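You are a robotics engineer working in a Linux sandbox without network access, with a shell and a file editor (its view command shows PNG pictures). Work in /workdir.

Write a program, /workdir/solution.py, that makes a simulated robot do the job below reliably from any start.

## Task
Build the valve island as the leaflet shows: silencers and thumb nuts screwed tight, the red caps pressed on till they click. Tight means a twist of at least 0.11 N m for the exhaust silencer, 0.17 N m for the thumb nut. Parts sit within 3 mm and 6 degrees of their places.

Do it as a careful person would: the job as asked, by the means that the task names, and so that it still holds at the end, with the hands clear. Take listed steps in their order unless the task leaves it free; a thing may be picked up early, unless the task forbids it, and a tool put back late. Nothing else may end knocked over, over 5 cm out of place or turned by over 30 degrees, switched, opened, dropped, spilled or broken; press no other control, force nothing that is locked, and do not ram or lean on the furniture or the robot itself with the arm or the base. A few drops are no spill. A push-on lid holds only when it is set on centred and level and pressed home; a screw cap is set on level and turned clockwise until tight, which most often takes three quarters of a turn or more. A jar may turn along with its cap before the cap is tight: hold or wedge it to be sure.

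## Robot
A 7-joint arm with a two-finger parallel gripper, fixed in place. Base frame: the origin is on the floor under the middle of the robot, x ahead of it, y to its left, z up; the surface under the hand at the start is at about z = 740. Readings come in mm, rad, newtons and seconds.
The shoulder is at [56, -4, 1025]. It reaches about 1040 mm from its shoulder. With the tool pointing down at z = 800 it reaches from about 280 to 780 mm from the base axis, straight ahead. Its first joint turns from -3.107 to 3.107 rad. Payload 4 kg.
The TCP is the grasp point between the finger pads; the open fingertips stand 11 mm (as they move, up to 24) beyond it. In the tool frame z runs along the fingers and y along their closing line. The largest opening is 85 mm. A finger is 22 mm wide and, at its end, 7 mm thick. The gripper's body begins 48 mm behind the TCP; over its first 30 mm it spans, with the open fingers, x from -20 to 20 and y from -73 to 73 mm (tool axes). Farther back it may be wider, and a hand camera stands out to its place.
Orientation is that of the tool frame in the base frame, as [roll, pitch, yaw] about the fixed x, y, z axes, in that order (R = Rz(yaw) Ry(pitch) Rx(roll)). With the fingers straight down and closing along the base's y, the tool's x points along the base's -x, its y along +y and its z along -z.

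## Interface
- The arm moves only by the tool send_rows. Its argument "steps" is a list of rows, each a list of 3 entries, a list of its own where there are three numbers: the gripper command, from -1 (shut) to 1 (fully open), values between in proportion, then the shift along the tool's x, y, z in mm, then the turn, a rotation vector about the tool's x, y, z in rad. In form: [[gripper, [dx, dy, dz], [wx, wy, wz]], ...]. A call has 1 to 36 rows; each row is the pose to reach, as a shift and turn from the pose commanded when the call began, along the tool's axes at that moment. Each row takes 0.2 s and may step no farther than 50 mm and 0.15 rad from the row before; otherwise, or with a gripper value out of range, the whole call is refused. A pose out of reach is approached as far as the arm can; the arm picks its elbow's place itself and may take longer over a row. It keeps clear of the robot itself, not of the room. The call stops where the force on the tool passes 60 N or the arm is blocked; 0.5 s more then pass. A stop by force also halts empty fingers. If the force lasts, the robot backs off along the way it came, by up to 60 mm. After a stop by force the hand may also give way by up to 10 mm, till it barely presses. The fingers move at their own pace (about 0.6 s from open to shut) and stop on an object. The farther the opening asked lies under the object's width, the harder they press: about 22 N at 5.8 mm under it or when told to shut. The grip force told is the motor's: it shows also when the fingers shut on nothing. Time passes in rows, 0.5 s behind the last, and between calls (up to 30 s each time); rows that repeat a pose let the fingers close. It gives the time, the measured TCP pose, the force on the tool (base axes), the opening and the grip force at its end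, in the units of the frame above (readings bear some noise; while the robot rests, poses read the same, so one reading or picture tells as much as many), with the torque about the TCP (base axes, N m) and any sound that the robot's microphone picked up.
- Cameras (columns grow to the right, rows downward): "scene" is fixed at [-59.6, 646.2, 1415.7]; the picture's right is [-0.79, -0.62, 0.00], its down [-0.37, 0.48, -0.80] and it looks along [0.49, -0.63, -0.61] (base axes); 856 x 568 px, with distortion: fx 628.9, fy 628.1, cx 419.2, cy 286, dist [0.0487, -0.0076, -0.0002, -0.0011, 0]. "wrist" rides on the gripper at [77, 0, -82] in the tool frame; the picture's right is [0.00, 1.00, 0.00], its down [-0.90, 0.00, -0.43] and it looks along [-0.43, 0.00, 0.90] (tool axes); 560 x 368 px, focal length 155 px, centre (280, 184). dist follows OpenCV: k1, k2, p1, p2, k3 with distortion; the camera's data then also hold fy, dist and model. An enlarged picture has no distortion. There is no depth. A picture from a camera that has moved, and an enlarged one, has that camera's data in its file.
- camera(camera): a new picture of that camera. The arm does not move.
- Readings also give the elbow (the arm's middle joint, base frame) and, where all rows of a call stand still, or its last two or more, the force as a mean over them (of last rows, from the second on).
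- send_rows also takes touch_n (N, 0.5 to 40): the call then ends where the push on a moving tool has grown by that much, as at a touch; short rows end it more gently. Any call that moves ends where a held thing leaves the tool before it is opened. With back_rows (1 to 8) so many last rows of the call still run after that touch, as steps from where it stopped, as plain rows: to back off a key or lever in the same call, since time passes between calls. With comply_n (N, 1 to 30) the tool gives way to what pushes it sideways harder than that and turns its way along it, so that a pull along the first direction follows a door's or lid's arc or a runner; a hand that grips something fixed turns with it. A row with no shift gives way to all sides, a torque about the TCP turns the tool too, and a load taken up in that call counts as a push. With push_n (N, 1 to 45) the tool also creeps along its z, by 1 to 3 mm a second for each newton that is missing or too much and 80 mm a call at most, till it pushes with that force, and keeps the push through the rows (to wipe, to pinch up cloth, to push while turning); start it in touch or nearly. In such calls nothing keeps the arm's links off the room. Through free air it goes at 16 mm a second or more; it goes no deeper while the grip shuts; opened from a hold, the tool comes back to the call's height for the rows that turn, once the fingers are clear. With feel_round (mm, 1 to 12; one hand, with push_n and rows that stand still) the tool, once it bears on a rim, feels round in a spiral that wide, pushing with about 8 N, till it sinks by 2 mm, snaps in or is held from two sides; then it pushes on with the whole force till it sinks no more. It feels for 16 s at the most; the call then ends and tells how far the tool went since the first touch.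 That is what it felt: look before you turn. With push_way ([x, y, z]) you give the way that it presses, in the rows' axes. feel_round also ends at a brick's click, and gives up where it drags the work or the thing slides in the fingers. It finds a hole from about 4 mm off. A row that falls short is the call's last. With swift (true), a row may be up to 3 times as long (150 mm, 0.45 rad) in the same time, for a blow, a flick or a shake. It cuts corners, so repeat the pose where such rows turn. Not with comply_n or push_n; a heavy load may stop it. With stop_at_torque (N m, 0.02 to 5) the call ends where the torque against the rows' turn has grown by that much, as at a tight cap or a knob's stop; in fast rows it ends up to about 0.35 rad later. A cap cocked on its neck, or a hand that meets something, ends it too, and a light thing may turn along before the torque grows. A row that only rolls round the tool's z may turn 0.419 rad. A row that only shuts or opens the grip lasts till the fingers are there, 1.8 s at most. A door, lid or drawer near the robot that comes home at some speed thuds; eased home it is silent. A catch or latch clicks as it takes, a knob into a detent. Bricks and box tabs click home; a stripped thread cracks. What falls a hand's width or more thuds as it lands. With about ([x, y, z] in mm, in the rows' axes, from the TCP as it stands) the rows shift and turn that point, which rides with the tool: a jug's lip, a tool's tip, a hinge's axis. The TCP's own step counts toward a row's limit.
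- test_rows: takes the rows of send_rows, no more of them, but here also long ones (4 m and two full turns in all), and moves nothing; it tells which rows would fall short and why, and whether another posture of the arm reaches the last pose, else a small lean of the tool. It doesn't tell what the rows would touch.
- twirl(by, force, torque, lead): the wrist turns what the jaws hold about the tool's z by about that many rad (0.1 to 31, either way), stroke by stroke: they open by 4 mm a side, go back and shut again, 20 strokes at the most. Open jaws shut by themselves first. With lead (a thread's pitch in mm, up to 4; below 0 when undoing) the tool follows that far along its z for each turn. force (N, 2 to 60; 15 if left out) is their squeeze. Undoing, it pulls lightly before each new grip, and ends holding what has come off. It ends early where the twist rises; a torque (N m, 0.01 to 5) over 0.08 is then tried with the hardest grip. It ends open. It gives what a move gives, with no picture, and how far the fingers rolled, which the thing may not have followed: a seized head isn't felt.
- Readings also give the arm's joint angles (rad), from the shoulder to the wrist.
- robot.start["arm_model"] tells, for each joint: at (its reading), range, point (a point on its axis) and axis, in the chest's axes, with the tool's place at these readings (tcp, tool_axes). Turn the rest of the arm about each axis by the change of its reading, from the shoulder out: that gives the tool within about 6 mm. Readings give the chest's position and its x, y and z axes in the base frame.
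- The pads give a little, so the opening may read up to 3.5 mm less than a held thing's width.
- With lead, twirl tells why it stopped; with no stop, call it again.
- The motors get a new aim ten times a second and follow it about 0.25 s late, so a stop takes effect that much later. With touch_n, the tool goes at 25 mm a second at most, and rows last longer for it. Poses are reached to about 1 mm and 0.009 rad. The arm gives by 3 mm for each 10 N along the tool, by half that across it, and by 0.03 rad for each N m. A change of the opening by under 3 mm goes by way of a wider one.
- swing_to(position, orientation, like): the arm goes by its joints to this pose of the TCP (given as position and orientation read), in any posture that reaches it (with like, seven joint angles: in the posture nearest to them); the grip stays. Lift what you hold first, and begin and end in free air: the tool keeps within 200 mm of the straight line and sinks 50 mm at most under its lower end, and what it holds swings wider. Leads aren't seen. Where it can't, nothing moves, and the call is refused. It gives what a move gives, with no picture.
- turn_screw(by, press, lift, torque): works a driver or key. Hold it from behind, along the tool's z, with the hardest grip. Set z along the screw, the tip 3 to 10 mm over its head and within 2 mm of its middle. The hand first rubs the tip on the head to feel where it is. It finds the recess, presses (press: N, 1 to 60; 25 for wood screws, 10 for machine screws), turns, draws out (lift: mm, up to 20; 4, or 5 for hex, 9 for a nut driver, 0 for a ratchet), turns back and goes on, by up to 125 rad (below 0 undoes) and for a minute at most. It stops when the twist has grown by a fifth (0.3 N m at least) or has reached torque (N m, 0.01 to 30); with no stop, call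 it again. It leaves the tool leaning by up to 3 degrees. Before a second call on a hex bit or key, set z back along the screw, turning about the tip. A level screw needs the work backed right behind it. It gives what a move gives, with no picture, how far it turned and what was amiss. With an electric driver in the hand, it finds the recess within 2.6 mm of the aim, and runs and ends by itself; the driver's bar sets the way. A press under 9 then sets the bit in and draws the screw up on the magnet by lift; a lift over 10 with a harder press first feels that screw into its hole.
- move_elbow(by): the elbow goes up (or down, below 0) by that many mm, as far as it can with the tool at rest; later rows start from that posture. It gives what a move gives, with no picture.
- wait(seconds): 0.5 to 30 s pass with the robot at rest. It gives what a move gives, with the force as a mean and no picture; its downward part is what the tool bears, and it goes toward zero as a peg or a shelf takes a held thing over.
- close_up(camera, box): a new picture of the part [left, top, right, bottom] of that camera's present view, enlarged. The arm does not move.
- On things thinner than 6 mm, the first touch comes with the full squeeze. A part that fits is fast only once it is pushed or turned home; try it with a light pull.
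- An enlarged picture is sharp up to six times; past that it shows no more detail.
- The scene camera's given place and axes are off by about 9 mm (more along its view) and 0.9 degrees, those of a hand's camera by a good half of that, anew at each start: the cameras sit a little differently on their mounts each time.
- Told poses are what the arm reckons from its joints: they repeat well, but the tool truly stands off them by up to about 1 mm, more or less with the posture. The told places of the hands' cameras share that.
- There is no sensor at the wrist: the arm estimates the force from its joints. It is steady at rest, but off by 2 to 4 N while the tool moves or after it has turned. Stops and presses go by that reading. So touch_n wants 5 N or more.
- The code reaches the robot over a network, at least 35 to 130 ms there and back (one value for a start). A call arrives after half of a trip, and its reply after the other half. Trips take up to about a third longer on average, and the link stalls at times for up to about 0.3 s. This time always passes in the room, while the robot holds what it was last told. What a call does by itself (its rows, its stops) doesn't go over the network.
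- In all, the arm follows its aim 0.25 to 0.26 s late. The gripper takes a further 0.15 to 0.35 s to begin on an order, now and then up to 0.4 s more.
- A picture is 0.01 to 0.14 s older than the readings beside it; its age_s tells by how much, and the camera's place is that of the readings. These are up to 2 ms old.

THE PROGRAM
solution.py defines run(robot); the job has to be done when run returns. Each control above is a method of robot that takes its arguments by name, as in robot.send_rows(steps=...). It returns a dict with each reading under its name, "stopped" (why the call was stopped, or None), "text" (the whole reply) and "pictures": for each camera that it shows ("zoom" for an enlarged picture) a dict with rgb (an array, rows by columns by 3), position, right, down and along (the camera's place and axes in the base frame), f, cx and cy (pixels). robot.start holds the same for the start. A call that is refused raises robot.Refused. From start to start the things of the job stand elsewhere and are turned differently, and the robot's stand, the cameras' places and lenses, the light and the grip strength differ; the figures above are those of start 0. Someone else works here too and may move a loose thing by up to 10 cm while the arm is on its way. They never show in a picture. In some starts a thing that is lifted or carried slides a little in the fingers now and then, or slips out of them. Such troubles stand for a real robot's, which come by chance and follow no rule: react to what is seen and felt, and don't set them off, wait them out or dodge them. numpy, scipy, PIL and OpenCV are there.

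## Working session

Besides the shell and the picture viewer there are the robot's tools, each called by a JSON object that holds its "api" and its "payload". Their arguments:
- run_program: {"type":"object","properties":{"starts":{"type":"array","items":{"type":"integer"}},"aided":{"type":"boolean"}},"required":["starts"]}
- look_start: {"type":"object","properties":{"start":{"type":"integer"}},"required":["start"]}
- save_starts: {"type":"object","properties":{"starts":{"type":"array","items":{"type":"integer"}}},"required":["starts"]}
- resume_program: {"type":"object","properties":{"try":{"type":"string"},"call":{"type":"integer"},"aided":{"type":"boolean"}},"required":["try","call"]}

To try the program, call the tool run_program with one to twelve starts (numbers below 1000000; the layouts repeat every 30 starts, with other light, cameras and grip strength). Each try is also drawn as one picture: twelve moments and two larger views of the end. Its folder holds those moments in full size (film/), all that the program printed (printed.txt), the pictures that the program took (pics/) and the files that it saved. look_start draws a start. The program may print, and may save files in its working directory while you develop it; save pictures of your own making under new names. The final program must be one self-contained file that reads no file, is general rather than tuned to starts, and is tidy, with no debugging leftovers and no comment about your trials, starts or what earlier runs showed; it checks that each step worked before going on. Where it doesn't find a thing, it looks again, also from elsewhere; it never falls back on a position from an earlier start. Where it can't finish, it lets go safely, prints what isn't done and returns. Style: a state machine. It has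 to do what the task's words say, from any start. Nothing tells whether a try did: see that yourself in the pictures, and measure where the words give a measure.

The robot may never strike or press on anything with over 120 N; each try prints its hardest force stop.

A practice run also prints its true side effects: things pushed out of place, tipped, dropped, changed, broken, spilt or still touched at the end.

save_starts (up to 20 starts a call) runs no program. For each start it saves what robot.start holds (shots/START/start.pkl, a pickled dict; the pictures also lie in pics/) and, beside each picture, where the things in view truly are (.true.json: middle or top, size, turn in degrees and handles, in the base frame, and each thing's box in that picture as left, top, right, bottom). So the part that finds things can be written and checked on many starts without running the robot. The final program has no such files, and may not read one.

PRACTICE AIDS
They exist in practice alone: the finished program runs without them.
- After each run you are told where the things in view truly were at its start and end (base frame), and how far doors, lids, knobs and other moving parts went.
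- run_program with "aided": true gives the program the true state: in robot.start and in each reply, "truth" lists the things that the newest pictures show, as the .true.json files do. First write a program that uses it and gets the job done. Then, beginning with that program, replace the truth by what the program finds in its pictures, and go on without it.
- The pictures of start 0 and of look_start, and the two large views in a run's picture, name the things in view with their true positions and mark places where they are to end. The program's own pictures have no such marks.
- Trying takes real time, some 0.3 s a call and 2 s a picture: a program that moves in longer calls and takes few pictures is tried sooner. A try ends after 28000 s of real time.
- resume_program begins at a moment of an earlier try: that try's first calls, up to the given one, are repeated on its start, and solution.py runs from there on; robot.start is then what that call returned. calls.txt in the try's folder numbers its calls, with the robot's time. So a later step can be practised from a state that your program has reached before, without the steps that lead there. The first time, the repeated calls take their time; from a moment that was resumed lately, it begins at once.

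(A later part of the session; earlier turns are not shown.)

{"api": "run_program", "payload": {"starts": [126,139,137,120,122,124,128,130,131,133,135,1069]}}

```text
start 126: the program ran to its end; ended at 1296 s after 562 calls; force stops 0; side effects: none; picture: runs/027_start126/film.png
truly, at the start (base frame, mm): green air valve middle [349.0, 235.0, 771.0], turned -170.0 degrees; solenoid coil middle [49.0, 539.0, 752.0], turned -62.0 degrees; green air valve middle [118.0, 592.0, 750.0], turned 0.0 degrees; solenoid coil middle [62.0, 371.0, 752.0], turned 121.0 degrees; orange air valve middle [135.0, 480.0, 775.0], turned 128.0 degrees; solenoid coil middle [211.0, 693.0, 752.0], turned -166.0 degrees; orange air valve middle [283.0, 181.0, 771.0], turned -137.0 degrees; solenoid coil middle [423.0, 671.0, 752.0], turned 10.0 degrees; blanking block middle [652.0, 79.0, 754.0], turned 83.0 degrees; clamp bar middle [737.0, 125.0, 760.0], turned -63.0 degrees; coil cap middle [511.0, 423.0, 746.0], turned -82.0 degrees; coil cap middle [499.0, 356.0, 746.0], turned -105.0 degrees; coil cap middle [303.0, 657.0, 746.0], turned -129.0 degrees; coil cap middle [237.0, 468.0, 750.0], turned -166.0 degrees; exhaust silencer middle [648.0, 247.0, 761.0], turned 38.0 degrees; thumb nut middle [841.0, -34.0, 749.0], turned 134.0 degrees
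truly, at the end (base frame, mm): green air valve middle [429.0, 298.0, 802.0], turned -45.0 degrees; solenoid coil middle [539.0, 209.0, 811.0], turned 163.0 degrees; green air valve middle [504.0, 224.0, 802.0], turned -45.0 degrees; solenoid coil middle [464.0, 283.0, 811.0], turned 46.0 degrees; orange air valve middle [529.0, 199.0, 802.0], turned -45.0 degrees; solenoid coil middle [514.0, 234.0, 811.0], turned 119.0 degrees; orange air valve middle [454.0, 274.0, 802.0], turned -45.0 degrees; solenoid coil middle [439.0, 307.0, 811.0], turned -164.0 degrees; blanking block middle [480.0, 249.0, 785.0], turned -45.0 degrees; clamp bar middle [470.0, 238.0, 803.0], turned -45.0 degrees; coil cap middle [464.0, 283.0, 831.0], turned -139.0 degrees; coil cap middle [438.0, 307.0, 831.0], turned -105.0 degrees; coil cap middle [539.0, 208.0, 831.0], turned -144.0 degrees; coil cap middle [514.0, 233.0, 831.0], turned 164.0 degrees; exhaust silencer middle [386.0, 353.0, 784.0], turned 60.0 degrees; thumb nut middle [541.0, 167.0, 816.0], turned -174.0 degrees
289 grip: the thumb nut is not between the fingers
562 The valve island is built.

start 139: the program ran to its end; ended at 1278 s after 550 calls; force stops 0; side effects: none; picture: runs/027_start139/film.png
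truly, at the start (base frame, mm): green air valve middle [287.0, 182.0, 771.0], turned 101.0 degrees; solenoid coil middle [536.0, 187.0, 756.0], turned 22.0 degrees; green air valve middle [507.0, 426.0, 771.0], turned -25.0 degrees; solenoid coil middle [270.0, 320.0, 752.0], turned -86.0 degrees; orange air valve middle [444.0, 191.0, 775.0], turned -78.0 degrees; solenoid coil middle [561.0, 315.0, 756.0], turned 24.0 degrees; orange air valve middle [303.0, 14.0, 771.0], turned 82.0 degrees; solenoid coil middle [357.0, 238.0, 756.0], turned -117.0 degrees; blanking block middle [310.0, -189.0, 754.0], turned -91.0 degrees; clamp bar middle [594.0, -417.0, 760.0], turned -94.0 degrees; coil cap middle [555.0, 402.0, 746.0], turned -70.0 degrees; coil cap middle [646.0, 276.0, 746.0], turned -129.0 degrees; coil cap middle [593.0, 244.0, 750.0], turned 80.0 degrees; coil cap middle [368.0, 140.0, 750.0], turned -53.0 degrees; exhaust silencer middle [316.0, -147.0, 761.0], turned -115.0 degrees; thumb nut middle [534.0, -262.0, 749.0], turned 159.0 degrees
truly, at the end (base frame, mm): green air valve middle [463.0, -43.0, 802.0], turned -90.0 degrees; solenoid coil middle [477.0, -43.0, 811.0], turned -37.0 degrees; green air valve middle [465.0, -148.0, 802.0], turned -90.0 degrees; solenoid coil middle [478.0, -183.0, 811.0], turned 124.0 degrees; orange air valve middle [465.0, -183.0, 802.0], turned -90.0 degrees; solenoid coil middle [478.0, -148.0, 811.0], turned -51.0 degrees; orange air valve middle [464.0, -78.0, 802.0], turned -90.0 degrees; solenoid coil middle [477.0, -78.0, 811.0], turned 137.0 degrees; blanking block middle [464.0, -113.0, 785.0], turned -90.0 degrees; clamp bar middle [450.0, -114.0, 803.0], turned -90.0 degrees; coil cap middle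 [478.0, -183.0, 831.0], turned -175.0 degrees; coil cap middle [478.0, -148.0, 831.0], turned 81.0 degrees; coil cap middle [477.0, -78.0, 831.0], turned 19.0 degrees; coil cap middle [476.0, -43.0, 831.0], turned -68.0 degrees; exhaust silencer middle [471.0, 27.0, 784.0], turned -50.0 degrees; thumb nut middle [449.0, -12.0, 816.0], turned 102.0 degrees
165 set_down: the part has left the fingers
550 The valve island is built.

start 137: the program ran to its end; ended at 1326 s after 588 calls; force stops 0; side effects: none; picture: runs/027_start137/film.png
truly, at the start (base frame, mm): green air valve middle [75.0, 614.0, 775.0], turned -117.0 degrees; solenoid coil middle [400.0, 819.0, 752.0], turned -153.0 degrees; green air valve middle [176.0, 645.0, 775.0], turned -124.0 degrees; solenoid coil middle [203.0, 594.0, 756.0], turned 155.0 degrees; orange air valve middle [389.0, 371.0, 771.0], turned 1.0 degrees; solenoid coil middle [311.0, 646.0, 756.0], turned -118.0 degrees; orange air valve middle [438.0, 570.0, 771.0], turned 129.0 degrees; solenoid coil middle [564.0, 433.0, 752.0], turned -107.0 degrees; blanking block middle [346.0, 297.0, 754.0], turned 169.0 degrees; clamp bar middle [672.0, 227.0, 760.0], turned -72.0 degrees; coil cap middle [58.0, 795.0, 746.0], turned 170.0 degrees; coil cap middle [498.0, 782.0, 746.0], turned -46.0 degrees; coil cap middle [470.0, 504.0, 746.0], turned 24.0 degrees; coil cap middle [279.0, 318.0, 746.0], turned -79.0 degrees; exhaust silencer middle [771.0, 348.0, 761.0], turned -95.0 degrees; thumb nut middle [611.0, 526.0, 749.0], turned -141.0 degrees
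truly, at the end (base frame, mm): green air valve middle [469.0, 402.0, 802.0], turned -45.0 degrees; solenoid coil middle [503.0, 386.0, 811.0], turned -49.0 degrees; green air valve middle [395.0, 475.0, 802.0], turned -45.0 degrees; solenoid coil middle [478.0, 411.0, 811.0], turned 79.0 degrees; orange air valve middle [419.0, 451.0, 802.0], turned -45.0 degrees; solenoid coil middle [404.0, 484.0, 811.0], turned 166.0 degrees; orange air valve middle [494.0, 377.0, 802.0], turned -45.0 degrees; solenoid coil middle [429.0, 461.0, 811.0], turned -33.0 degrees; blanking block middle [444.0, 425.0, 785.0], turned -45.0 degrees; clamp bar middle [435.0, 416.0, 803.0], turned -45.0 degrees; coil cap middle [503.0, 386.0, 831.0], turned -176.0 degrees; coil cap middle [478.0, 411.0, 831.0], turned 29.0 degrees; coil cap middle [404.0, 484.0, 831.0], turned 69.0 degrees; coil cap middle [429.0, 460.0, 831.0], turned -35.0 degrees; exhaust silencer middle [549.0, 332.0, 784.0], turned -125.0 degrees; thumb nut middle [363.0, 487.0, 816.0], turned 160.0 degrees
588 The valve island is built.

start 120: the program ran to its end; ended at 1287 s after 524 calls; force stops 0; side effects: none; picture: runs/027_start120/film.png
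truly, at the start (base frame, mm): green air valve middle [286.0, 63.0, 771.0], turned 58.0 degrees; solenoid coil middle [583.0, 130.0, 756.0], turned 28.0 degrees; green air valve middle [533.0, 179.0, 775.0], turned -114.0 degrees; solenoid coil middle [552.0, 410.0, 752.0], turned -54.0 degrees; orange air valve middle [412.0, 207.0, 775.0], turned 79.0 degrees; solenoid coil middle [582.0, 14.0, 752.0], turned 86.0 degrees; orange air valve middle [355.0, -7.0, 771.0], turned -43.0 degrees; solenoid coil middle [326.0, 382.0, 752.0], turned -115.0 degrees; blanking block middle [392.0, -499.0, 754.0], turned 6.0 degrees; clamp bar middle [509.0, -410.0, 760.0], turned -58.0 degrees; coil cap middle [611.0, 202.0, 750.0], turned -82.0 degrees; coil cap middle [609.0, 249.0, 750.0], turned 105.0 degrees; coil cap middle [759.0, 137.0, 746.0], turned 176.0 degrees; coil cap middle [627.0, 383.0, 746.0], turned -83.0 degrees; exhaust silencer middle [619.0, -243.0, 761.0], turned -159.0 degrees; thumb nut middle [482.0, -617.0, 749.0], turned -120.0 degrees
truly, at the end (base frame, mm): green air valve middle [465.0, -43.0, 802.0], turned -90.0 degrees; solenoid coil middle [479.0, -78.0, 811.0], turned -47.0 degrees; green air valve middle [465.0, -148.0, 802.0], turned -90.0 degrees; solenoid coil middle [478.0, -183.0, 811.0], turned 171.0 degrees; orange air valve middle [465.0, -183.0, 802.0], turned -91.0 degrees; solenoid coil middle [478.0, -43.0, 811.0], turned 41.0 degrees; orange air valve middle [465.0, -78.0, 802.0], turned -90.0 degrees; solenoid coil middle [479.0, -148.0, 811.0], turned 140.0 degrees; blanking block middle [465.0, -113.0, 785.0], turned -90.0 degrees; clamp bar middle [451.0, -113.0, 803.0], turned -90.0 degrees; coil cap middle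 [478.0, -43.0, 831.0], turned -98.0 degrees; coil cap middle [478.0, -78.0, 831.0], turned 14.0 degrees; coil cap middle [478.0, -148.0, 831.0], turned 161.0 degrees; coil cap middle [478.0, -183.0, 831.0], turned 156.0 degrees; exhaust silencer middle [473.0, -253.0, 784.0], turned -158.0 degrees; thumb nut middle [451.0, -214.0, 816.0], turned -58.0 degrees
524 The valve island is built.

start 122: the program ran to its end; ended at 1241 s after 529 calls; force stops 0; side effects: none; picture: runs/027_start122/film.png
truly, at the start (base frame, mm): green air valve middle [236.0, 248.0, 771.0], turned -90.0 degrees; solenoid coil middle [456.0, 511.0, 752.0], turned 72.0 degrees; green air valve middle [235.0, 386.0, 771.0], turned 21.0 degrees; solenoid coil middle [105.0, 375.0, 752.0], turned 158.0 degrees; orange air valve middle [122.0, 563.0, 775.0], turned 137.0 degrees; solenoid coil middle [543.0, 405.0, 752.0], turned -27.0 degrees; orange air valve middle [-30.0, 604.0, 750.0], turned -24.0 degrees; solenoid coil middle [161.0, 650.0, 756.0], turned 47.0 degrees; blanking block middle [524.0, -50.0, 754.0], turned -92.0 degrees; clamp bar middle [633.0, 84.0, 760.0], turned -39.0 degrees; coil cap middle [188.0, 810.0, 746.0], turned -173.0 degrees; coil cap middle [136.0, 617.0, 750.0], turned 130.0 degrees; coil cap middle [160.0, 701.0, 750.0], turned -144.0 degrees; coil cap middle [384.0, 471.0, 746.0], turned 28.0 degrees; exhaust silencer middle [450.0, 156.0, 761.0], turned -31.0 degrees; thumb nut middle [360.0, 234.0, 749.0], turned -141.0 degrees
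truly, at the end (base frame, mm): green air valve middle [433.0, 295.0, 802.0], turned -45.0 degrees; solenoid coil middle [368.0, 379.0, 811.0], turned 27.0 degrees; green air valve middle [359.0, 369.0, 802.0], turned -45.0 degrees; solenoid coil middle [443.0, 304.0, 811.0], turned 69.0 degrees; orange air valve middle [384.0, 344.0, 802.0], turned -45.0 degrees; solenoid coil middle [393.0, 354.0, 811.0], turned 33.0 degrees; orange air valve middle [458.0, 270.0, 802.0], turned -45.0 degrees; solenoid coil middle [468.0, 279.0, 811.0], turned 78.0 degrees; blanking block middle [408.0, 319.0, 785.0], turned -45.0 degrees; clamp bar middle [399.0, 309.0, 803.0], turned -45.0 degrees; coil cap middle [467.0, 279.0, 831.0], turned 97.0 degrees; coil cap middle [393.0, 354.0, 831.0], turned 145.0 degrees; coil cap middle [442.0, 304.0, 831.0], turned -174.0 degrees; coil cap middle [368.0, 378.0, 831.0], turned 13.0 degrees; exhaust silencer middle [513.0, 226.0, 784.0], turned -14.0 degrees; thumb nut middle [327.0, 381.0, 816.0], turned 163.0 degrees
481 grip: the red cap is not between the fingers
529 The valve island is built.

start 124: the program ran to its end; ended at 1493 s after 610 calls; force stops 0; side effects: none; picture: runs/027_start124/film.png
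truly, at the start (base frame, mm): green air valve middle [268.0, 635.0, 775.0], turned 174.0 degrees; solenoid coil middle [274.0, 345.0, 752.0], turned 65.0 degrees; green air valve middle [409.0, 591.0, 771.0], turned 45.0 degrees; solenoid coil middle [200.0, 624.0, 756.0], turned -150.0 degrees; orange air valve middle [204.0, 736.0, 775.0], turned -136.0 degrees; solenoid coil middle [189.0, 318.0, 752.0], turned 136.0 degrees; orange air valve middle [409.0, 458.0, 771.0], turned 100.0 degrees; solenoid coil middle [142.0, 490.0, 756.0], turned -130.0 degrees; blanking block middle [713.0, 4.0, 754.0], turned -124.0 degrees; clamp bar middle [655.0, 223.0, 760.0], turned -41.0 degrees; coil cap middle [161.0, 660.0, 750.0], turned 40.0 degrees; coil cap middle [8.0, 717.0, 746.0], turned 87.0 degrees; coil cap middle [84.0, 418.0, 746.0], turned 172.0 degrees; coil cap middle [203.0, 248.0, 746.0], turned -125.0 degrees; exhaust silencer middle [550.0, 415.0, 761.0], turned 61.0 degrees; thumb nut middle [795.0, 321.0, 749.0], turned 171.0 degrees
truly, at the end (base frame, mm): green air valve middle [433.0, 294.0, 802.0], turned -45.0 degrees; solenoid coil middle [369.0, 377.0, 811.0], turned 5.0 degrees; green air valve middle [359.0, 368.0, 802.0], turned -45.0 degrees; solenoid coil middle [467.0, 279.0, 811.0], turned -120.0 degrees; orange air valve middle [458.0, 270.0, 802.0], turned -45.0 degrees; solenoid coil middle [393.0, 353.0, 811.0], turned 166.0 degrees; orange air valve middle [384.0, 344.0, 802.0], turned -45.0 degrees; solenoid coil middle [442.0, 303.0, 811.0], turned 155.0 degrees; blanking block middle [408.0, 319.0, 785.0], turned 135.0 degrees; clamp bar middle [399.0, 309.0, 803.0], turned -45.0 degrees; coil cap middle [442.0, 303.0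, 831.0], turned 11.0 degrees; coil cap middle [467.0, 279.0, 831.0], turned -18.0 degrees; coil cap middle [393.0, 353.0, 831.0], turned -158.0 degrees; coil cap middle [368.0, 377.0, 831.0], turned -140.0 degrees; exhaust silencer middle [315.0, 424.0, 784.0], turned 76.0 degrees; thumb nut middle [470.0, 238.0, 816.0], turned -119.0 degrees
610 The valve island is built.

start 128: the program ran to its end; ended at 1293 s after 541 calls; force stops 0; side effects: none; picture: runs/027_start128/film.png
truly, at the start (base frame, mm): green air valve middle [263.0, 291.0, 771.0], turned -132.0 degrees; solenoid coil middle [315.0, 501.0, 756.0], turned 179.0 degrees; green air valve middle [171.0, 363.0, 771.0], turned 9.0 degrees; solenoid coil middle [300.0, 321.0, 752.0], turned 123.0 degrees; orange air valve middle [414.0, 673.0, 771.0], turned -53.0 degrees; solenoid coil middle [62.0, 489.0, 752.0], turned 47.0 degrees; orange air valve middle [334.0, 255.0, 771.0], turned 87.0 degrees; solenoid coil middle [490.0, 439.0, 752.0], turned -115.0 degrees; blanking block middle [583.0, -20.0, 754.0], turned -122.0 degrees; clamp bar middle [811.0, 132.0, 760.0], turned -37.0 degrees; coil cap middle [297.0, 398.0, 746.0], turned -138.0 degrees; coil cap middle [157.0, 484.0, 750.0], turned -4.0 degrees; coil cap middle [482.0, 197.0, 746.0], turned 26.0 degrees; coil cap middle [171.0, 528.0, 750.0], turned -178.0 degrees; exhaust silencer middle [664.0, 169.0, 761.0], turned -123.0 degrees; thumb nut middle [779.0, -39.0, 749.0], turned -173.0 degrees
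truly, at the end (base frame, mm): green air valve middle [430.0, 368.0, 802.0], turned -45.0 degrees; solenoid coil middle [514.0, 304.0, 811.0], turned 119.0 degrees; green air valve middle [505.0, 295.0, 802.0], turned -45.0 degrees; solenoid coil middle [464.0, 354.0, 811.0], turned 48.0 degrees; orange air valve middle [529.0, 271.0, 802.0], turned -45.0 degrees; solenoid coil middle [539.0, 280.0, 811.0], turned 61.0 degrees; orange air valve middle [455.0, 344.0, 802.0], turned -45.0 degrees; solenoid coil middle [439.0, 378.0, 811.0], turned -160.0 degrees; blanking block middle [480.0, 319.0, 785.0], turned 135.0 degrees; clamp bar middle [470.0, 309.0, 803.0], turned -45.0 degrees; coil cap middle [439.0, 378.0, 831.0], turned -153.0 degrees; coil cap middle [514.0, 304.0, 831.0], turned -4.0 degrees; coil cap middle [464.0, 354.0, 831.0], turned -19.0 degrees; coil cap middle [538.0, 280.0, 831.0], turned 91.0 degrees; exhaust silencer middle [386.0, 424.0, 784.0], turned -101.0 degrees; thumb nut middle [541.0, 239.0, 816.0], turned -130.0 degrees
541 The valve island is built.

start 130: the program ran to its end; ended at 1633 s after 698 calls; force stops 0; side effects: none; picture: runs/027_start130/film.png
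truly, at the start (base frame, mm): green air valve middle [116.0, 835.0, 771.0], turned -75.0 degrees; solenoid coil middle [65.0, 576.0, 756.0], turned -156.0 degrees; green air valve middle [258.0, 298.0, 771.0], turned 0.0 degrees; solenoid coil middle [83.0, 628.0, 756.0], turned -98.0 degrees; orange air valve middle [219.0, 370.0, 771.0], turned 154.0 degrees; solenoid coil middle [142.0, 544.0, 756.0], turned -110.0 degrees; orange air valve middle [348.0, 227.0, 771.0], turned 171.0 degrees; solenoid coil middle [-63.0, 630.0, 752.0], turned 47.0 degrees; blanking block middle [564.0, 147.0, 754.0], turned -60.0 degrees; clamp bar middle [635.0, 219.0, 760.0], turned -71.0 degrees; coil cap middle [368.0, 512.0, 746.0], turned -75.0 degrees; coil cap middle [76.0, 377.0, 746.0], turned -61.0 degrees; coil cap middle [174.0, 677.0, 750.0], turned 106.0 degrees; coil cap middle [210.0, 558.0, 750.0], turned 81.0 degrees; exhaust silencer middle [511.0, 177.0, 761.0], turned 57.0 degrees; thumb nut middle [496.0, 373.0, 749.0], turned 25.0 degrees
truly, at the end (base frame, mm): green air valve middle [399.0, 330.0, 802.0], turned -45.0 degrees; solenoid coil middle [358.0, 389.0, 811.0], turned -140.0 degrees; green air valve middle [324.0, 404.0, 802.0], turned -45.0 degrees; solenoid coil middle [408.0, 340.0, 811.0], turned 168.0 degrees; orange air valve middle [349.0, 380.0, 802.0], turned -45.0 degrees; solenoid coil middle [333.0, 413.0, 811.0], turned 175.0 degrees; orange air valve middle [423.0, 306.0, 802.0], turned -45.0 degrees; solenoid coil middle [432.0, 315.0, 811.0], turned 47.0 degrees; blanking block middle [373.0, 355.0, 785.0], turned 135.0 degrees; clamp bar middle [364.0, 345.0, 803.0], turned -45.0 degrees; coil cap middle [333.0, 413.0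, 831.0], turned 86.0 degrees; coil cap middle [408.0, 339.0, 831.0], turned -106.0 degrees; coil cap middle [432.0, 315.0, 831.0], turned 17.0 degrees; coil cap middle [358.0, 389.0, 831.0], turned 112.0 degrees; exhaust silencer middle [479.0, 262.0, 784.0], turned 142.0 degrees; thumb nut middle [292.0, 416.0, 816.0], turned -35.0 degrees
237 carry: stopped in row 8: the held thing left the t
368 carry: stopped in row 7: the held thing left the t
698 The valve island is built.

start 131: the program ran to its end; ended at 1245 s after 509 calls; force stops 0; side effects: none; picture: runs/027_start131/film.png
truly, at the start (base frame, mm): green air valve middle [324.0, 55.0, 771.0], turned 166.0 degrees; solenoid coil middle [341.0, 305.0, 756.0], turned -138.0 degrees; green air valve middle [510.0, 298.0, 775.0], turned 111.0 degrees; solenoid coil middle [589.0, 113.0, 752.0], turned 49.0 degrees; orange air valve middle [432.0, 291.0, 775.0], turned 93.0 degrees; solenoid coil middle [660.0, 312.0, 752.0], turned 1.0 degrees; orange air valve middle [301.0, 194.0, 771.0], turned -10.0 degrees; solenoid coil middle [387.0, 342.0, 756.0], turned -150.0 degrees; blanking block middle [450.0, -406.0, 754.0], turned -27.0 degrees; clamp bar middle [668.0, -331.0, 760.0], turned -102.0 degrees; coil cap middle [419.0, 517.0, 746.0], turned 115.0 degrees; coil cap middle [561.0, 69.0, 746.0], turned -89.0 degrees; coil cap middle [474.0, 521.0, 746.0], turned 13.0 degrees; coil cap middle [553.0, 174.0, 746.0], turned 133.0 degrees; exhaust silencer middle [566.0, -221.0, 761.0], turned -5.0 degrees; thumb nut middle [388.0, -39.0, 749.0], turned 175.0 degrees
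truly, at the end (base frame, mm): green air valve middle [466.0, 57.0, 802.0], turned -90.0 degrees; solenoid coil middle [478.0, 22.0, 811.0], turned 147.0 degrees; green air valve middle [466.0, -48.0, 802.0], turned -90.0 degrees; solenoid coil middle [479.0, 57.0, 811.0], turned -11.0 degrees; orange air valve middle [466.0, -83.0, 802.0], turned -90.0 degrees; solenoid coil middle [479.0, -83.0, 811.0], turned 31.0 degrees; orange air valve middle [466.0, 22.0, 802.0], turned -90.0 degrees; solenoid coil middle [479.0, -48.0, 811.0], turned 30.0 degrees; blanking block middle [465.0, -13.0, 785.0], turned -90.0 degrees; clamp bar middle [451.0, -13.0, 803.0], turned -90.0 degrees; coil cap middle [479.0, -48.0, 831.0], turned 56.0 degrees; coil cap middle [479.0, 57.0, 831.0], turned -104.0 degrees; coil cap middle [479.0, -83.0, 831.0], turned -69.0 degrees; coil cap middle [479.0, 22.0, 831.0], turned 163.0 degrees; exhaust silencer middle [473.0, -153.0, 784.0], turned 12.0 degrees; thumb nut middle [451.0, 88.0, 816.0], turned 82.0 degrees
509 The valve island is built.

start 133: the program ran to its end; ended at 1381 s after 564 calls; force stops 0; side effects: none; picture: runs/027_start133/film.png
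truly, at the start (base frame, mm): green air valve middle [363.0, 735.0, 771.0], turned -57.0 degrees; solenoid coil middle [215.0, 397.0, 752.0], turned 47.0 degrees; green air valve middle [137.0, 634.0, 775.0], turned 50.0 degrees; solenoid coil middle [235.0, 322.0, 752.0], turned 172.0 degrees; orange air valve middle [368.0, 513.0, 771.0], turned 67.0 degrees; solenoid coil middle [-74.0, 560.0, 752.0], turned 132.0 degrees; orange air valve middle [-91.0, 662.0, 771.0], turned -161.0 degrees; solenoid coil middle [291.0, 296.0, 752.0], turned -146.0 degrees; blanking block middle [577.0, -64.0, 754.0], turned 52.0 degrees; clamp bar middle [664.0, 135.0, 760.0], turned -69.0 degrees; coil cap middle [298.0, 539.0, 746.0], turned -109.0 degrees; coil cap middle [155.0, 308.0, 746.0], turned -157.0 degrees; coil cap middle [145.0, 723.0, 750.0], turned 52.0 degrees; coil cap middle [-40.0, 512.0, 746.0], turned -105.0 degrees; exhaust silencer middle [658.0, 300.0, 761.0], turned 28.0 degrees; thumb nut middle [283.0, 207.0, 749.0], turned 0.0 degrees
truly, at the end (base frame, mm): green air valve middle [399.0, 330.0, 802.0], turned -45.0 degrees; solenoid coil middle [334.0, 413.0, 811.0], turned -103.0 degrees; green air valve middle [324.0, 404.0, 802.0], turned -45.0 degrees; solenoid coil middle [408.0, 339.0, 811.0], turned 23.0 degrees; orange air valve middle [349.0, 380.0, 802.0], turned -45.0 degrees; solenoid coil middle [433.0, 314.0, 811.0], turned 59.0 degrees; orange air valve middle [423.0, 305.0, 802.0], turned -45.0 degrees; solenoid coil middle [358.0, 389.0, 811.0], turned -176.0 degrees; blanking block middle [373.0, 355.0, 785.0], turned 135.0 degrees; clamp bar middle [363.0, 345.0, 803.0], turned -45.0 degrees; coil cap middle [333.0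, 413.0, 831.0], turned -94.0 degrees; coil cap middle [358.0, 389.0, 831.0], turned -127.0 degrees; coil cap middle [408.0, 339.0, 831.0], turned 22.0 degrees; coil cap middle [433.0, 315.0, 831.0], turned -106.0 degrees; exhaust silencer middle [280.0, 459.0, 784.0], turned -11.0 degrees; thumb nut middle [292.0, 416.0, 816.0], turned -45.0 degrees
564 The valve island is built.

start 135: the program ran to its end; ended at 1450 s after 448 calls; force stops 0; side effects: none; picture: runs/027_start135/film.png
truly, at the start (base frame, mm): green air valve middle [233.0, 693.0, 775.0], turned -114.0 degrees; solenoid coil middle [236.0, 619.0, 756.0], turned 93.0 degrees; green air valve middle [330.0, 399.0, 771.0], turned 66.0 degrees; solenoid coil middle [439.0, 564.0, 752.0], turned -13.0 degrees; orange air valve middle [101.0, 738.0, 771.0], turned -122.0 degrees; solenoid coil middle [173.0, 620.0, 756.0], turned -80.0 degrees; orange air valve middle [239.0, 395.0, 771.0], turned 127.0 degrees; solenoid coil middle [270.0, 732.0, 756.0], turned 152.0 degrees; blanking block middle [617.0, 67.0, 754.0], turned -27.0 degrees; clamp bar middle [700.0, 294.0, 760.0], turned -38.0 degrees; coil cap middle [133.0, 636.0, 750.0], turned 32.0 degrees; coil cap middle [67.0, 703.0, 746.0], turned 146.0 degrees; coil cap middle [169.0, 479.0, 746.0], turned 163.0 degrees; coil cap middle [11.0, 589.0, 746.0], turned 10.0 degrees; exhaust silencer middle [723.0, 90.0, 761.0], turned -152.0 degrees; thumb nut middle [509.0, 522.0, 749.0], turned 92.0 degrees
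truly, at the end (base frame, mm): green air valve middle [469.0, 401.0, 802.0], turned -45.0 degrees; solenoid coil middle [236.0, 619.0, 756.0], turned 93.0 degrees; green air valve middle [395.0, 475.0, 802.0], turned -45.0 degrees; solenoid coil middle [405.0, 485.0, 811.0], turned -73.0 degrees; orange air valve middle [494.0, 377.0, 802.0], turned -45.0 degrees; solenoid coil middle [173.0, 620.0, 756.0], turned -80.0 degrees; orange air valve middle [420.0, 451.0, 802.0], turned -45.0 degrees; solenoid coil middle [270.0, 732.0, 756.0], turned 152.0 degrees; blanking block middle [445.0, 426.0, 785.0], turned 135.0 degrees; clamp bar middle [434.0, 416.0, 803.0], turned 135.0 degrees; coil cap middle [133.0, 636.0, 750.0], turned 32.0 degrees; coil cap middle [67.0, 703.0, 746.0], turned 146.0 degrees; coil cap middle [169.0, 479.0, 746.0], turned 163.0 degrees; coil cap middle [11.0, 589.0, 746.0], turned 10.0 degrees; exhaust silencer middle [549.0, 333.0, 784.0], turned -133.0 degrees; thumb nut middle [363.0, 487.0, 816.0], turned 52.0 degrees
399 decide: no way to take the coil
405 decide: no way to take the coil
448 Not done: coil on valve 2, coil on valve 4, coil o

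start 1069: the program ran to its end; ended at 1468 s after 642 calls; force stops 0; side effects: none; picture: runs/027_start1069/film.png
truly, at the start (base frame, mm): green air valve middle [287.0, 182.0, 771.0], turned 101.0 degrees; solenoid coil middle [536.0, 187.0, 756.0], turned 22.0 degrees; green air valve middle [507.0, 426.0, 771.0], turned -25.0 degrees; solenoid coil middle [270.0, 320.0, 752.0], turned -86.0 degrees; orange air valve middle [444.0, 191.0, 775.0], turned -78.0 degrees; solenoid coil middle [561.0, 315.0, 756.0], turned 24.0 degrees; orange air valve middle [303.0, 14.0, 771.0], turned 82.0 degrees; solenoid coil middle [357.0, 238.0, 756.0], turned -117.0 degrees; blanking block middle [310.0, -189.0, 754.0], turned -91.0 degrees; clamp bar middle [594.0, -417.0, 760.0], turned -94.0 degrees; coil cap middle [555.0, 402.0, 746.0], turned -70.0 degrees; coil cap middle [646.0, 276.0, 746.0], turned -129.0 degrees; coil cap middle [593.0, 244.0, 750.0], turned 80.0 degrees; coil cap middle [368.0, 140.0, 750.0], turned -53.0 degrees; exhaust silencer middle [316.0, -147.0, 761.0], turned -115.0 degrees; thumb nut middle [534.0, -262.0, 749.0], turned 159.0 degrees
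truly, at the end (base frame, mm): green air valve middle [465.0, -148.0, 802.0], turned -90.0 degrees; solenoid coil middle [477.0, -44.0, 811.0], turned -37.0 degrees; green air valve middle [464.0, -43.0, 802.0], turned -89.0 degrees; solenoid coil middle [478.0, -183.0, 811.0], turned 135.0 degrees; orange air valve middle [465.0, -183.0, 802.0], turned -90.0 degrees; solenoid coil middle [479.0, -148.0, 811.0], turned -141.0 degrees; orange air valve middle [464.0, -78.0, 802.0], turned -90.0 degrees; solenoid coil middle [477.0, -79.0, 811.0], turned 63.0 degrees; blanking block middle [465.0, -113.0, 785.0], turned -90.0 degrees; clamp bar middle [451.0, -113.0, 803.0], turned 91.0 degrees; coil cap middle [478.0, -183.0, 831.0], turned -175.0 degrees; coil cap middle [478.0, -148.0, 831.0], turned 81.0 degrees; coil cap middle [477.0, -78.0, 831.0], turned 4.0 degrees; coil cap middle [477.0, -43.0, 831.0], turned -80.0 degrees; exhaust silencer middle [471.0, 27.0, 784.0], turned -47.0 degrees; thumb nut middle [450.0, -12.0, 816.0], turned 117.0 degrees
149 carry: stopped in row 8: the held thing left the t
256 carry: stopped in row 7: the held thing left the t
642 The valve island is built.
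```

```bash
cd /workdir; cat tmp/tr.sh; tmp/tr.sh 027_start135 375 448 170 | head -90
```

```text
#!/bin/bash
# tr.sh run from to
awk -v a=$2 -v b=$3 '{ if (match($0,/^   #[0-9]+/)) n=substr($0,5,RLENGTH-4)+0; if (n>=a && n<=b) print }' runs/$1/trace.txt | grep -v 'close_up\|camera $' | sed -e 's/stopped: stopped in row/STOP/; s/the force on the tool changed by as much as was aske/touch/; s/send_ //; s/, /,/g' | cut -c1-${4:-150}
   #375 t1066 7  [-104.7,92.2,159.1] gap 35.9 F [-0.4,-1.3,-2.6] j3 -0.30 j7 1.83
inspect [coil on valve 1] cpu 73 coil 0.72 [-11.0,64.0,-31.0]
   #377 t1072 16  [-8.4,29.1,110.7] gap 35.9 F [-1.3,1.8,3.2] j3 0.09 j7 0.04
   #379 t1076 12  [-28.7,62.8,108.2] gap 35.9 F [1.5,-1.9,-0.3] j3 -0.07 j7 1.22
decide [coil on valve 1] cpu 75 coil 0.72 [-11.0,63.0,-31.0]
  GRASP final True open 36 tilt 0 goal [-70.0,13.0,28.0] up 1.0 
pick [coil on valve 1] cpu 75 coil 0.72 [-11.0,63.0,-31.0]
   #381 t1080 13  [-10.8,63.0,60.8] gap 35.9 F [-0.3,-1.4,3.0] j3 0.03 j7 0.22
   #383 t1081 1  [-11.3,62.4,52.0] gap 35.9 F [-0.3,-0.6,2.5] j3 0.03 j7 0.22
   #384 t1084 10 {'touch_n': 7} [-11.0,62.9,4.7] gap 35.9 F [-0.8,-0.9,0.1] j3 0.02 j7 0.22
grip [coil on valve 1] cpu 76 
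   #386 t1085 1  [-10.9,62.7,4.6] gap 22.4 F [-0.6,-0.8,0.5] j3 0.02 j7 0.22
  SEEMING coil [-0.39,-0.04,0.63] hold [0.15,0.26,35.78]
carry [coil on valve 1] cpu 76 
   #388 t1089 13  [-70.9,13.2,128.4] gap 22.4 F [-0.8,-0.4,0.9] j3 0.26 j7 -0.82
  GAUGE coil [-0.23,-0.03,0.45] 0.000 mark 0.92
  SEAT coil [0.46,0.62] 0.87
insert [coil on valve 1] cpu 76 
   #390 t1090 1  [-69.4,13.4,122.7] gap 22.4 F [-0.7,-0.1,1.0] j3 0.25 j7 -0.82
   #391 t1091 5 {'touch_n': 7} [-69.1,13.6,101.8] gap 22.4 F [0.8,0.2,0.6] j3 0.25 j7 -0.82
   #392 t1096 21 {'touch_n': 7} [-69.3,14.0,63.7] gap 22.4 F [0.1,0.1,1.6] j3 0.24 j7 -0.81
  HEIGHT coil -0.5 off [-0.22,0.12]
  HEIGHT coil -0.5 off [-0.22,0.12]
leave [coil on valve 1] cpu 76 
   #393 t1097 1  [-69.5,14.0,61.7] gap 31.2 F [0.6,0.8,-1.0] j3 0.24 j7 -0.81
   #394 t1099 4  [-69.1,14.0,117.0] gap 31.2 F [0.4,1.2,-1.8] j3 0.27 j7 -0.81
check [coil on valve 1] cpu 76 
  SEATED coil 1 0.87 [0.47,0.7,-1.96] tilt 1.7
PRINT Done: check coil on valve 1
inspect [coil on valve 2] cpu 76 coil 0.65 [-165.0,14.0,-31.0]
   #396 t1101 8  [-153.9,-19.0,109.7] gap 31.2 F [-0.2,0.1,-1.9] j3 -0.01 j7 -0.00
   #398 t1105 12  [-182.0,9.6,108.5] gap 31.2 F [1.4,-0.9,-6.0] j3 -0.17 j7 1.16
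decide [coil on valve 2] cpu 77 coil 0.65 [-165.0,14.0,-31.0]
PRINT decide: no way to take the coil
recover [coil on valve 2] cpu 121 
   #400 t1136 1  [-181.8,9.4,108.4] gap 41.2 F [1.4,-0.6,-5.5] j3 -0.17 j7 1.15
   #401 t1138 3  [-203.3,2.2,158.1] gap 41.2 F [1.0,-0.3,-7.3] j3 -0.18 j7 1.18
inspect [coil on valve 2] cpu 121 coil 0.65 [-165.0,14.0,-31.0]
   #402 t1140 12  [-153.1,-17.7,111.1] gap 41.2 F [-0.2,1.2,-2.4] j3 -0.01 j7 -0.01
   #404 t1144 12  [-181.5,8.5,108.5] gap 41.2 F [1.5,-2.1,-5.5] j3 -0.17 j7 1.15
decide [coil on valve 2] cpu 122 coil 0.65 [-165.0,14.0,-31.0]
PRINT decide: no way to take the coil
recover [coil on valve 2] cpu 167 
   #406 t1175 1  [-181.1,8.6,108.6] gap 51.1 F [1.3,-2.2,-5.9] j3 -0.17 j7 1.15
   #407 t1177 3  [-202.0,1.5,158.7] gap 51.1 F [1.8,-1.5,-5.8] j3 -0.18 j7 1.18
inspect [coil on valve 2] cpu 167 coil 0.65 [-165.0,14.0,-31.0]
   #408 t1180 12  [-153.9,-19.0,110.6] gap 51.1 F [0.4,2.0,-2.6] j3 -0.01 j7 -0.01
   #410 t1184 12  [-181.2,9.3,108.4] gap 51.1 F [1.6,-1.3,-5.8] j3 -0.17 j7 1.15
decide [coil on valve 2] cpu 168 coil 0.65 [-165.0,14.0,-31.0]
PRINT decide: no way to take the coil
recover [coil on valve 2] cpu 211 
   #412 t1215 1  [-180.7,9.1,108.2] gap 61.2 F [1.5,-0.7,-5.9] j3 -0.17 j7 1.15
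   #413 t1216 3  [-202.1,2.1,158.1] gap 61.2 F [1.6,-1.6,-5.6] j3 -0.18 j7 1.18
inspect [coil on valve 2] cpu 211 coil 0.65 [-165.0,14.0,-31.0]
   #414 t1219 12  [-154.2,-18.6,109.9] gap 61.2 F [0.8,0.7,-1.0] j3 -0.04 j7 -0.03
   #416 t1223 12  [-181.6,8.5,108.6] gap 61.2 F [0.6,-2.1,-7.4] j3 -0.18 j7 1.15
decide [coil on valve 2] cpu 212 coil 0.65 [-165.0,14.0,-31.0]
PRINT decide: no way to take the coil
recover [coil on valve 2] cpu 265 
   #418 t1254 1  [-180.6,9.0,108.6] gap 71.2 F [1.1,-0.7,-7.5] j3 -0.18 j7 1.15
   #419 t1255 3  [-201.9,2.1,159.2] gap 71.2 F [1.7,0.0,-7.2] j3 -0.19 j7 1.18
inspect [coil on valve 2] cpu 265 coil 0.65 [-165.0,14.0,-31.0]
   #420 t1258 12  [-153.4,-18.7,110.6] gap 71.2 F [0.1,0.4,-3.5] j3 -0.05 j7 -0.03
   #422 t1262 12  [-181.9,9.7,108.5] gap 71.2 F [1.5,-0.4,-5.5] j3 -0.18 j7 1.15
decide [coil on valve 2] cpu 266 coil 0.65 [-165.0,14.0,-31.0]
PRINT decide: no way to take the coil
recover [coil on valve 2] cpu 310 
   #424 t1294 1  [-180.7,9.4,108.7] gap 81.1 F [0.9,-0.0,-6.9] j3 -0.18 j7 1.15
   #425 t1295 3  [-201.6,2.5,159.0] gap 81.1 F [1.6,-0.1,-4.7] j3 -0.19 j7 1.18
inspect [coil on valve 2] cpu 310 coil 0.65 [-165.0,14.0,-31.0]
   #426 t1298 12  [-153.9,-19.2,110.6] gap 81.5 F [0.1,0.7,-1.5] j3 -0.05 j7 -0.03
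   #428 t1302 12  [-180.9,9.5,108.8] gap 81.1 F [0.9,-0.6,-6.1] j3 -0.21 j7 1.14
decide [coil on valve 2] cpu 311 coil 0.65 [-165.0,14.0,-31.0]
PRINT decide: no way to take the coil
recover [coil on valve 2] cpu 358 
   #430 t1333 1  [-180.8,9.7,108.6] gap 85.1 F [1.3,-1.1,-5.0] j3 -0.21 j7 1.14
   #431 t1334 3  [-202.2,2.4,158.9] gap 85.1 F [0.5,-1.0,-7.5] j3 -0.22 j7 1.17
inspect [coil on valve 2] cpu 358 coil 0.65 [-165.0,14.0,-31.0]
   #432 t1337 12  [-154.3,-19.1,109.7] gap 85.1 F [-0.4,0.6,-2.5] j3 -0.04 j7 -0.02
   #434 t1341 12  [-181.3,9.4,108.5] gap 85.1 F [2.4,-1.9,-6.1] j3 -0.20 j7 1.14
decide [coil on valve 2] cpu 359 coil 0.65 [-165.0,14.0,-31.0]
PRINT decide: no way to take the coil
recover [coil on valve 2] cpu 405 
   #436 t1372 1  [-180.9,9.3,108.6] gap 85.1 F [1.8,-2.6,-6.1] j3 -0.20 j7 1.14
   #437 t1373 3  [-202.8,2.4,158.6] gap 85.1 F [1.3,-2.1,-6.2] j3 -0.21 j7 1.17
inspect [coil on valve 2] cpu 405 coil 0.65 [-165.0,14.0,-31.0]
   #438 t1376 12  [-153.4,-18.3,111.2] gap 85.1 F [-0.4,-0.1,-2.3] j3 -0.07 j7 -0.04
   #440 t1380 12  [-181.7,9.7,108.9] gap 85.1 F [1.9,-1.9,-7.3] j3 -0.23 j7 1.13
decide [coil on valve 2] cpu 406 coil 0.65 [-165.0,14.0,-31.0]
PRINT decide: no way to take the coil
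```

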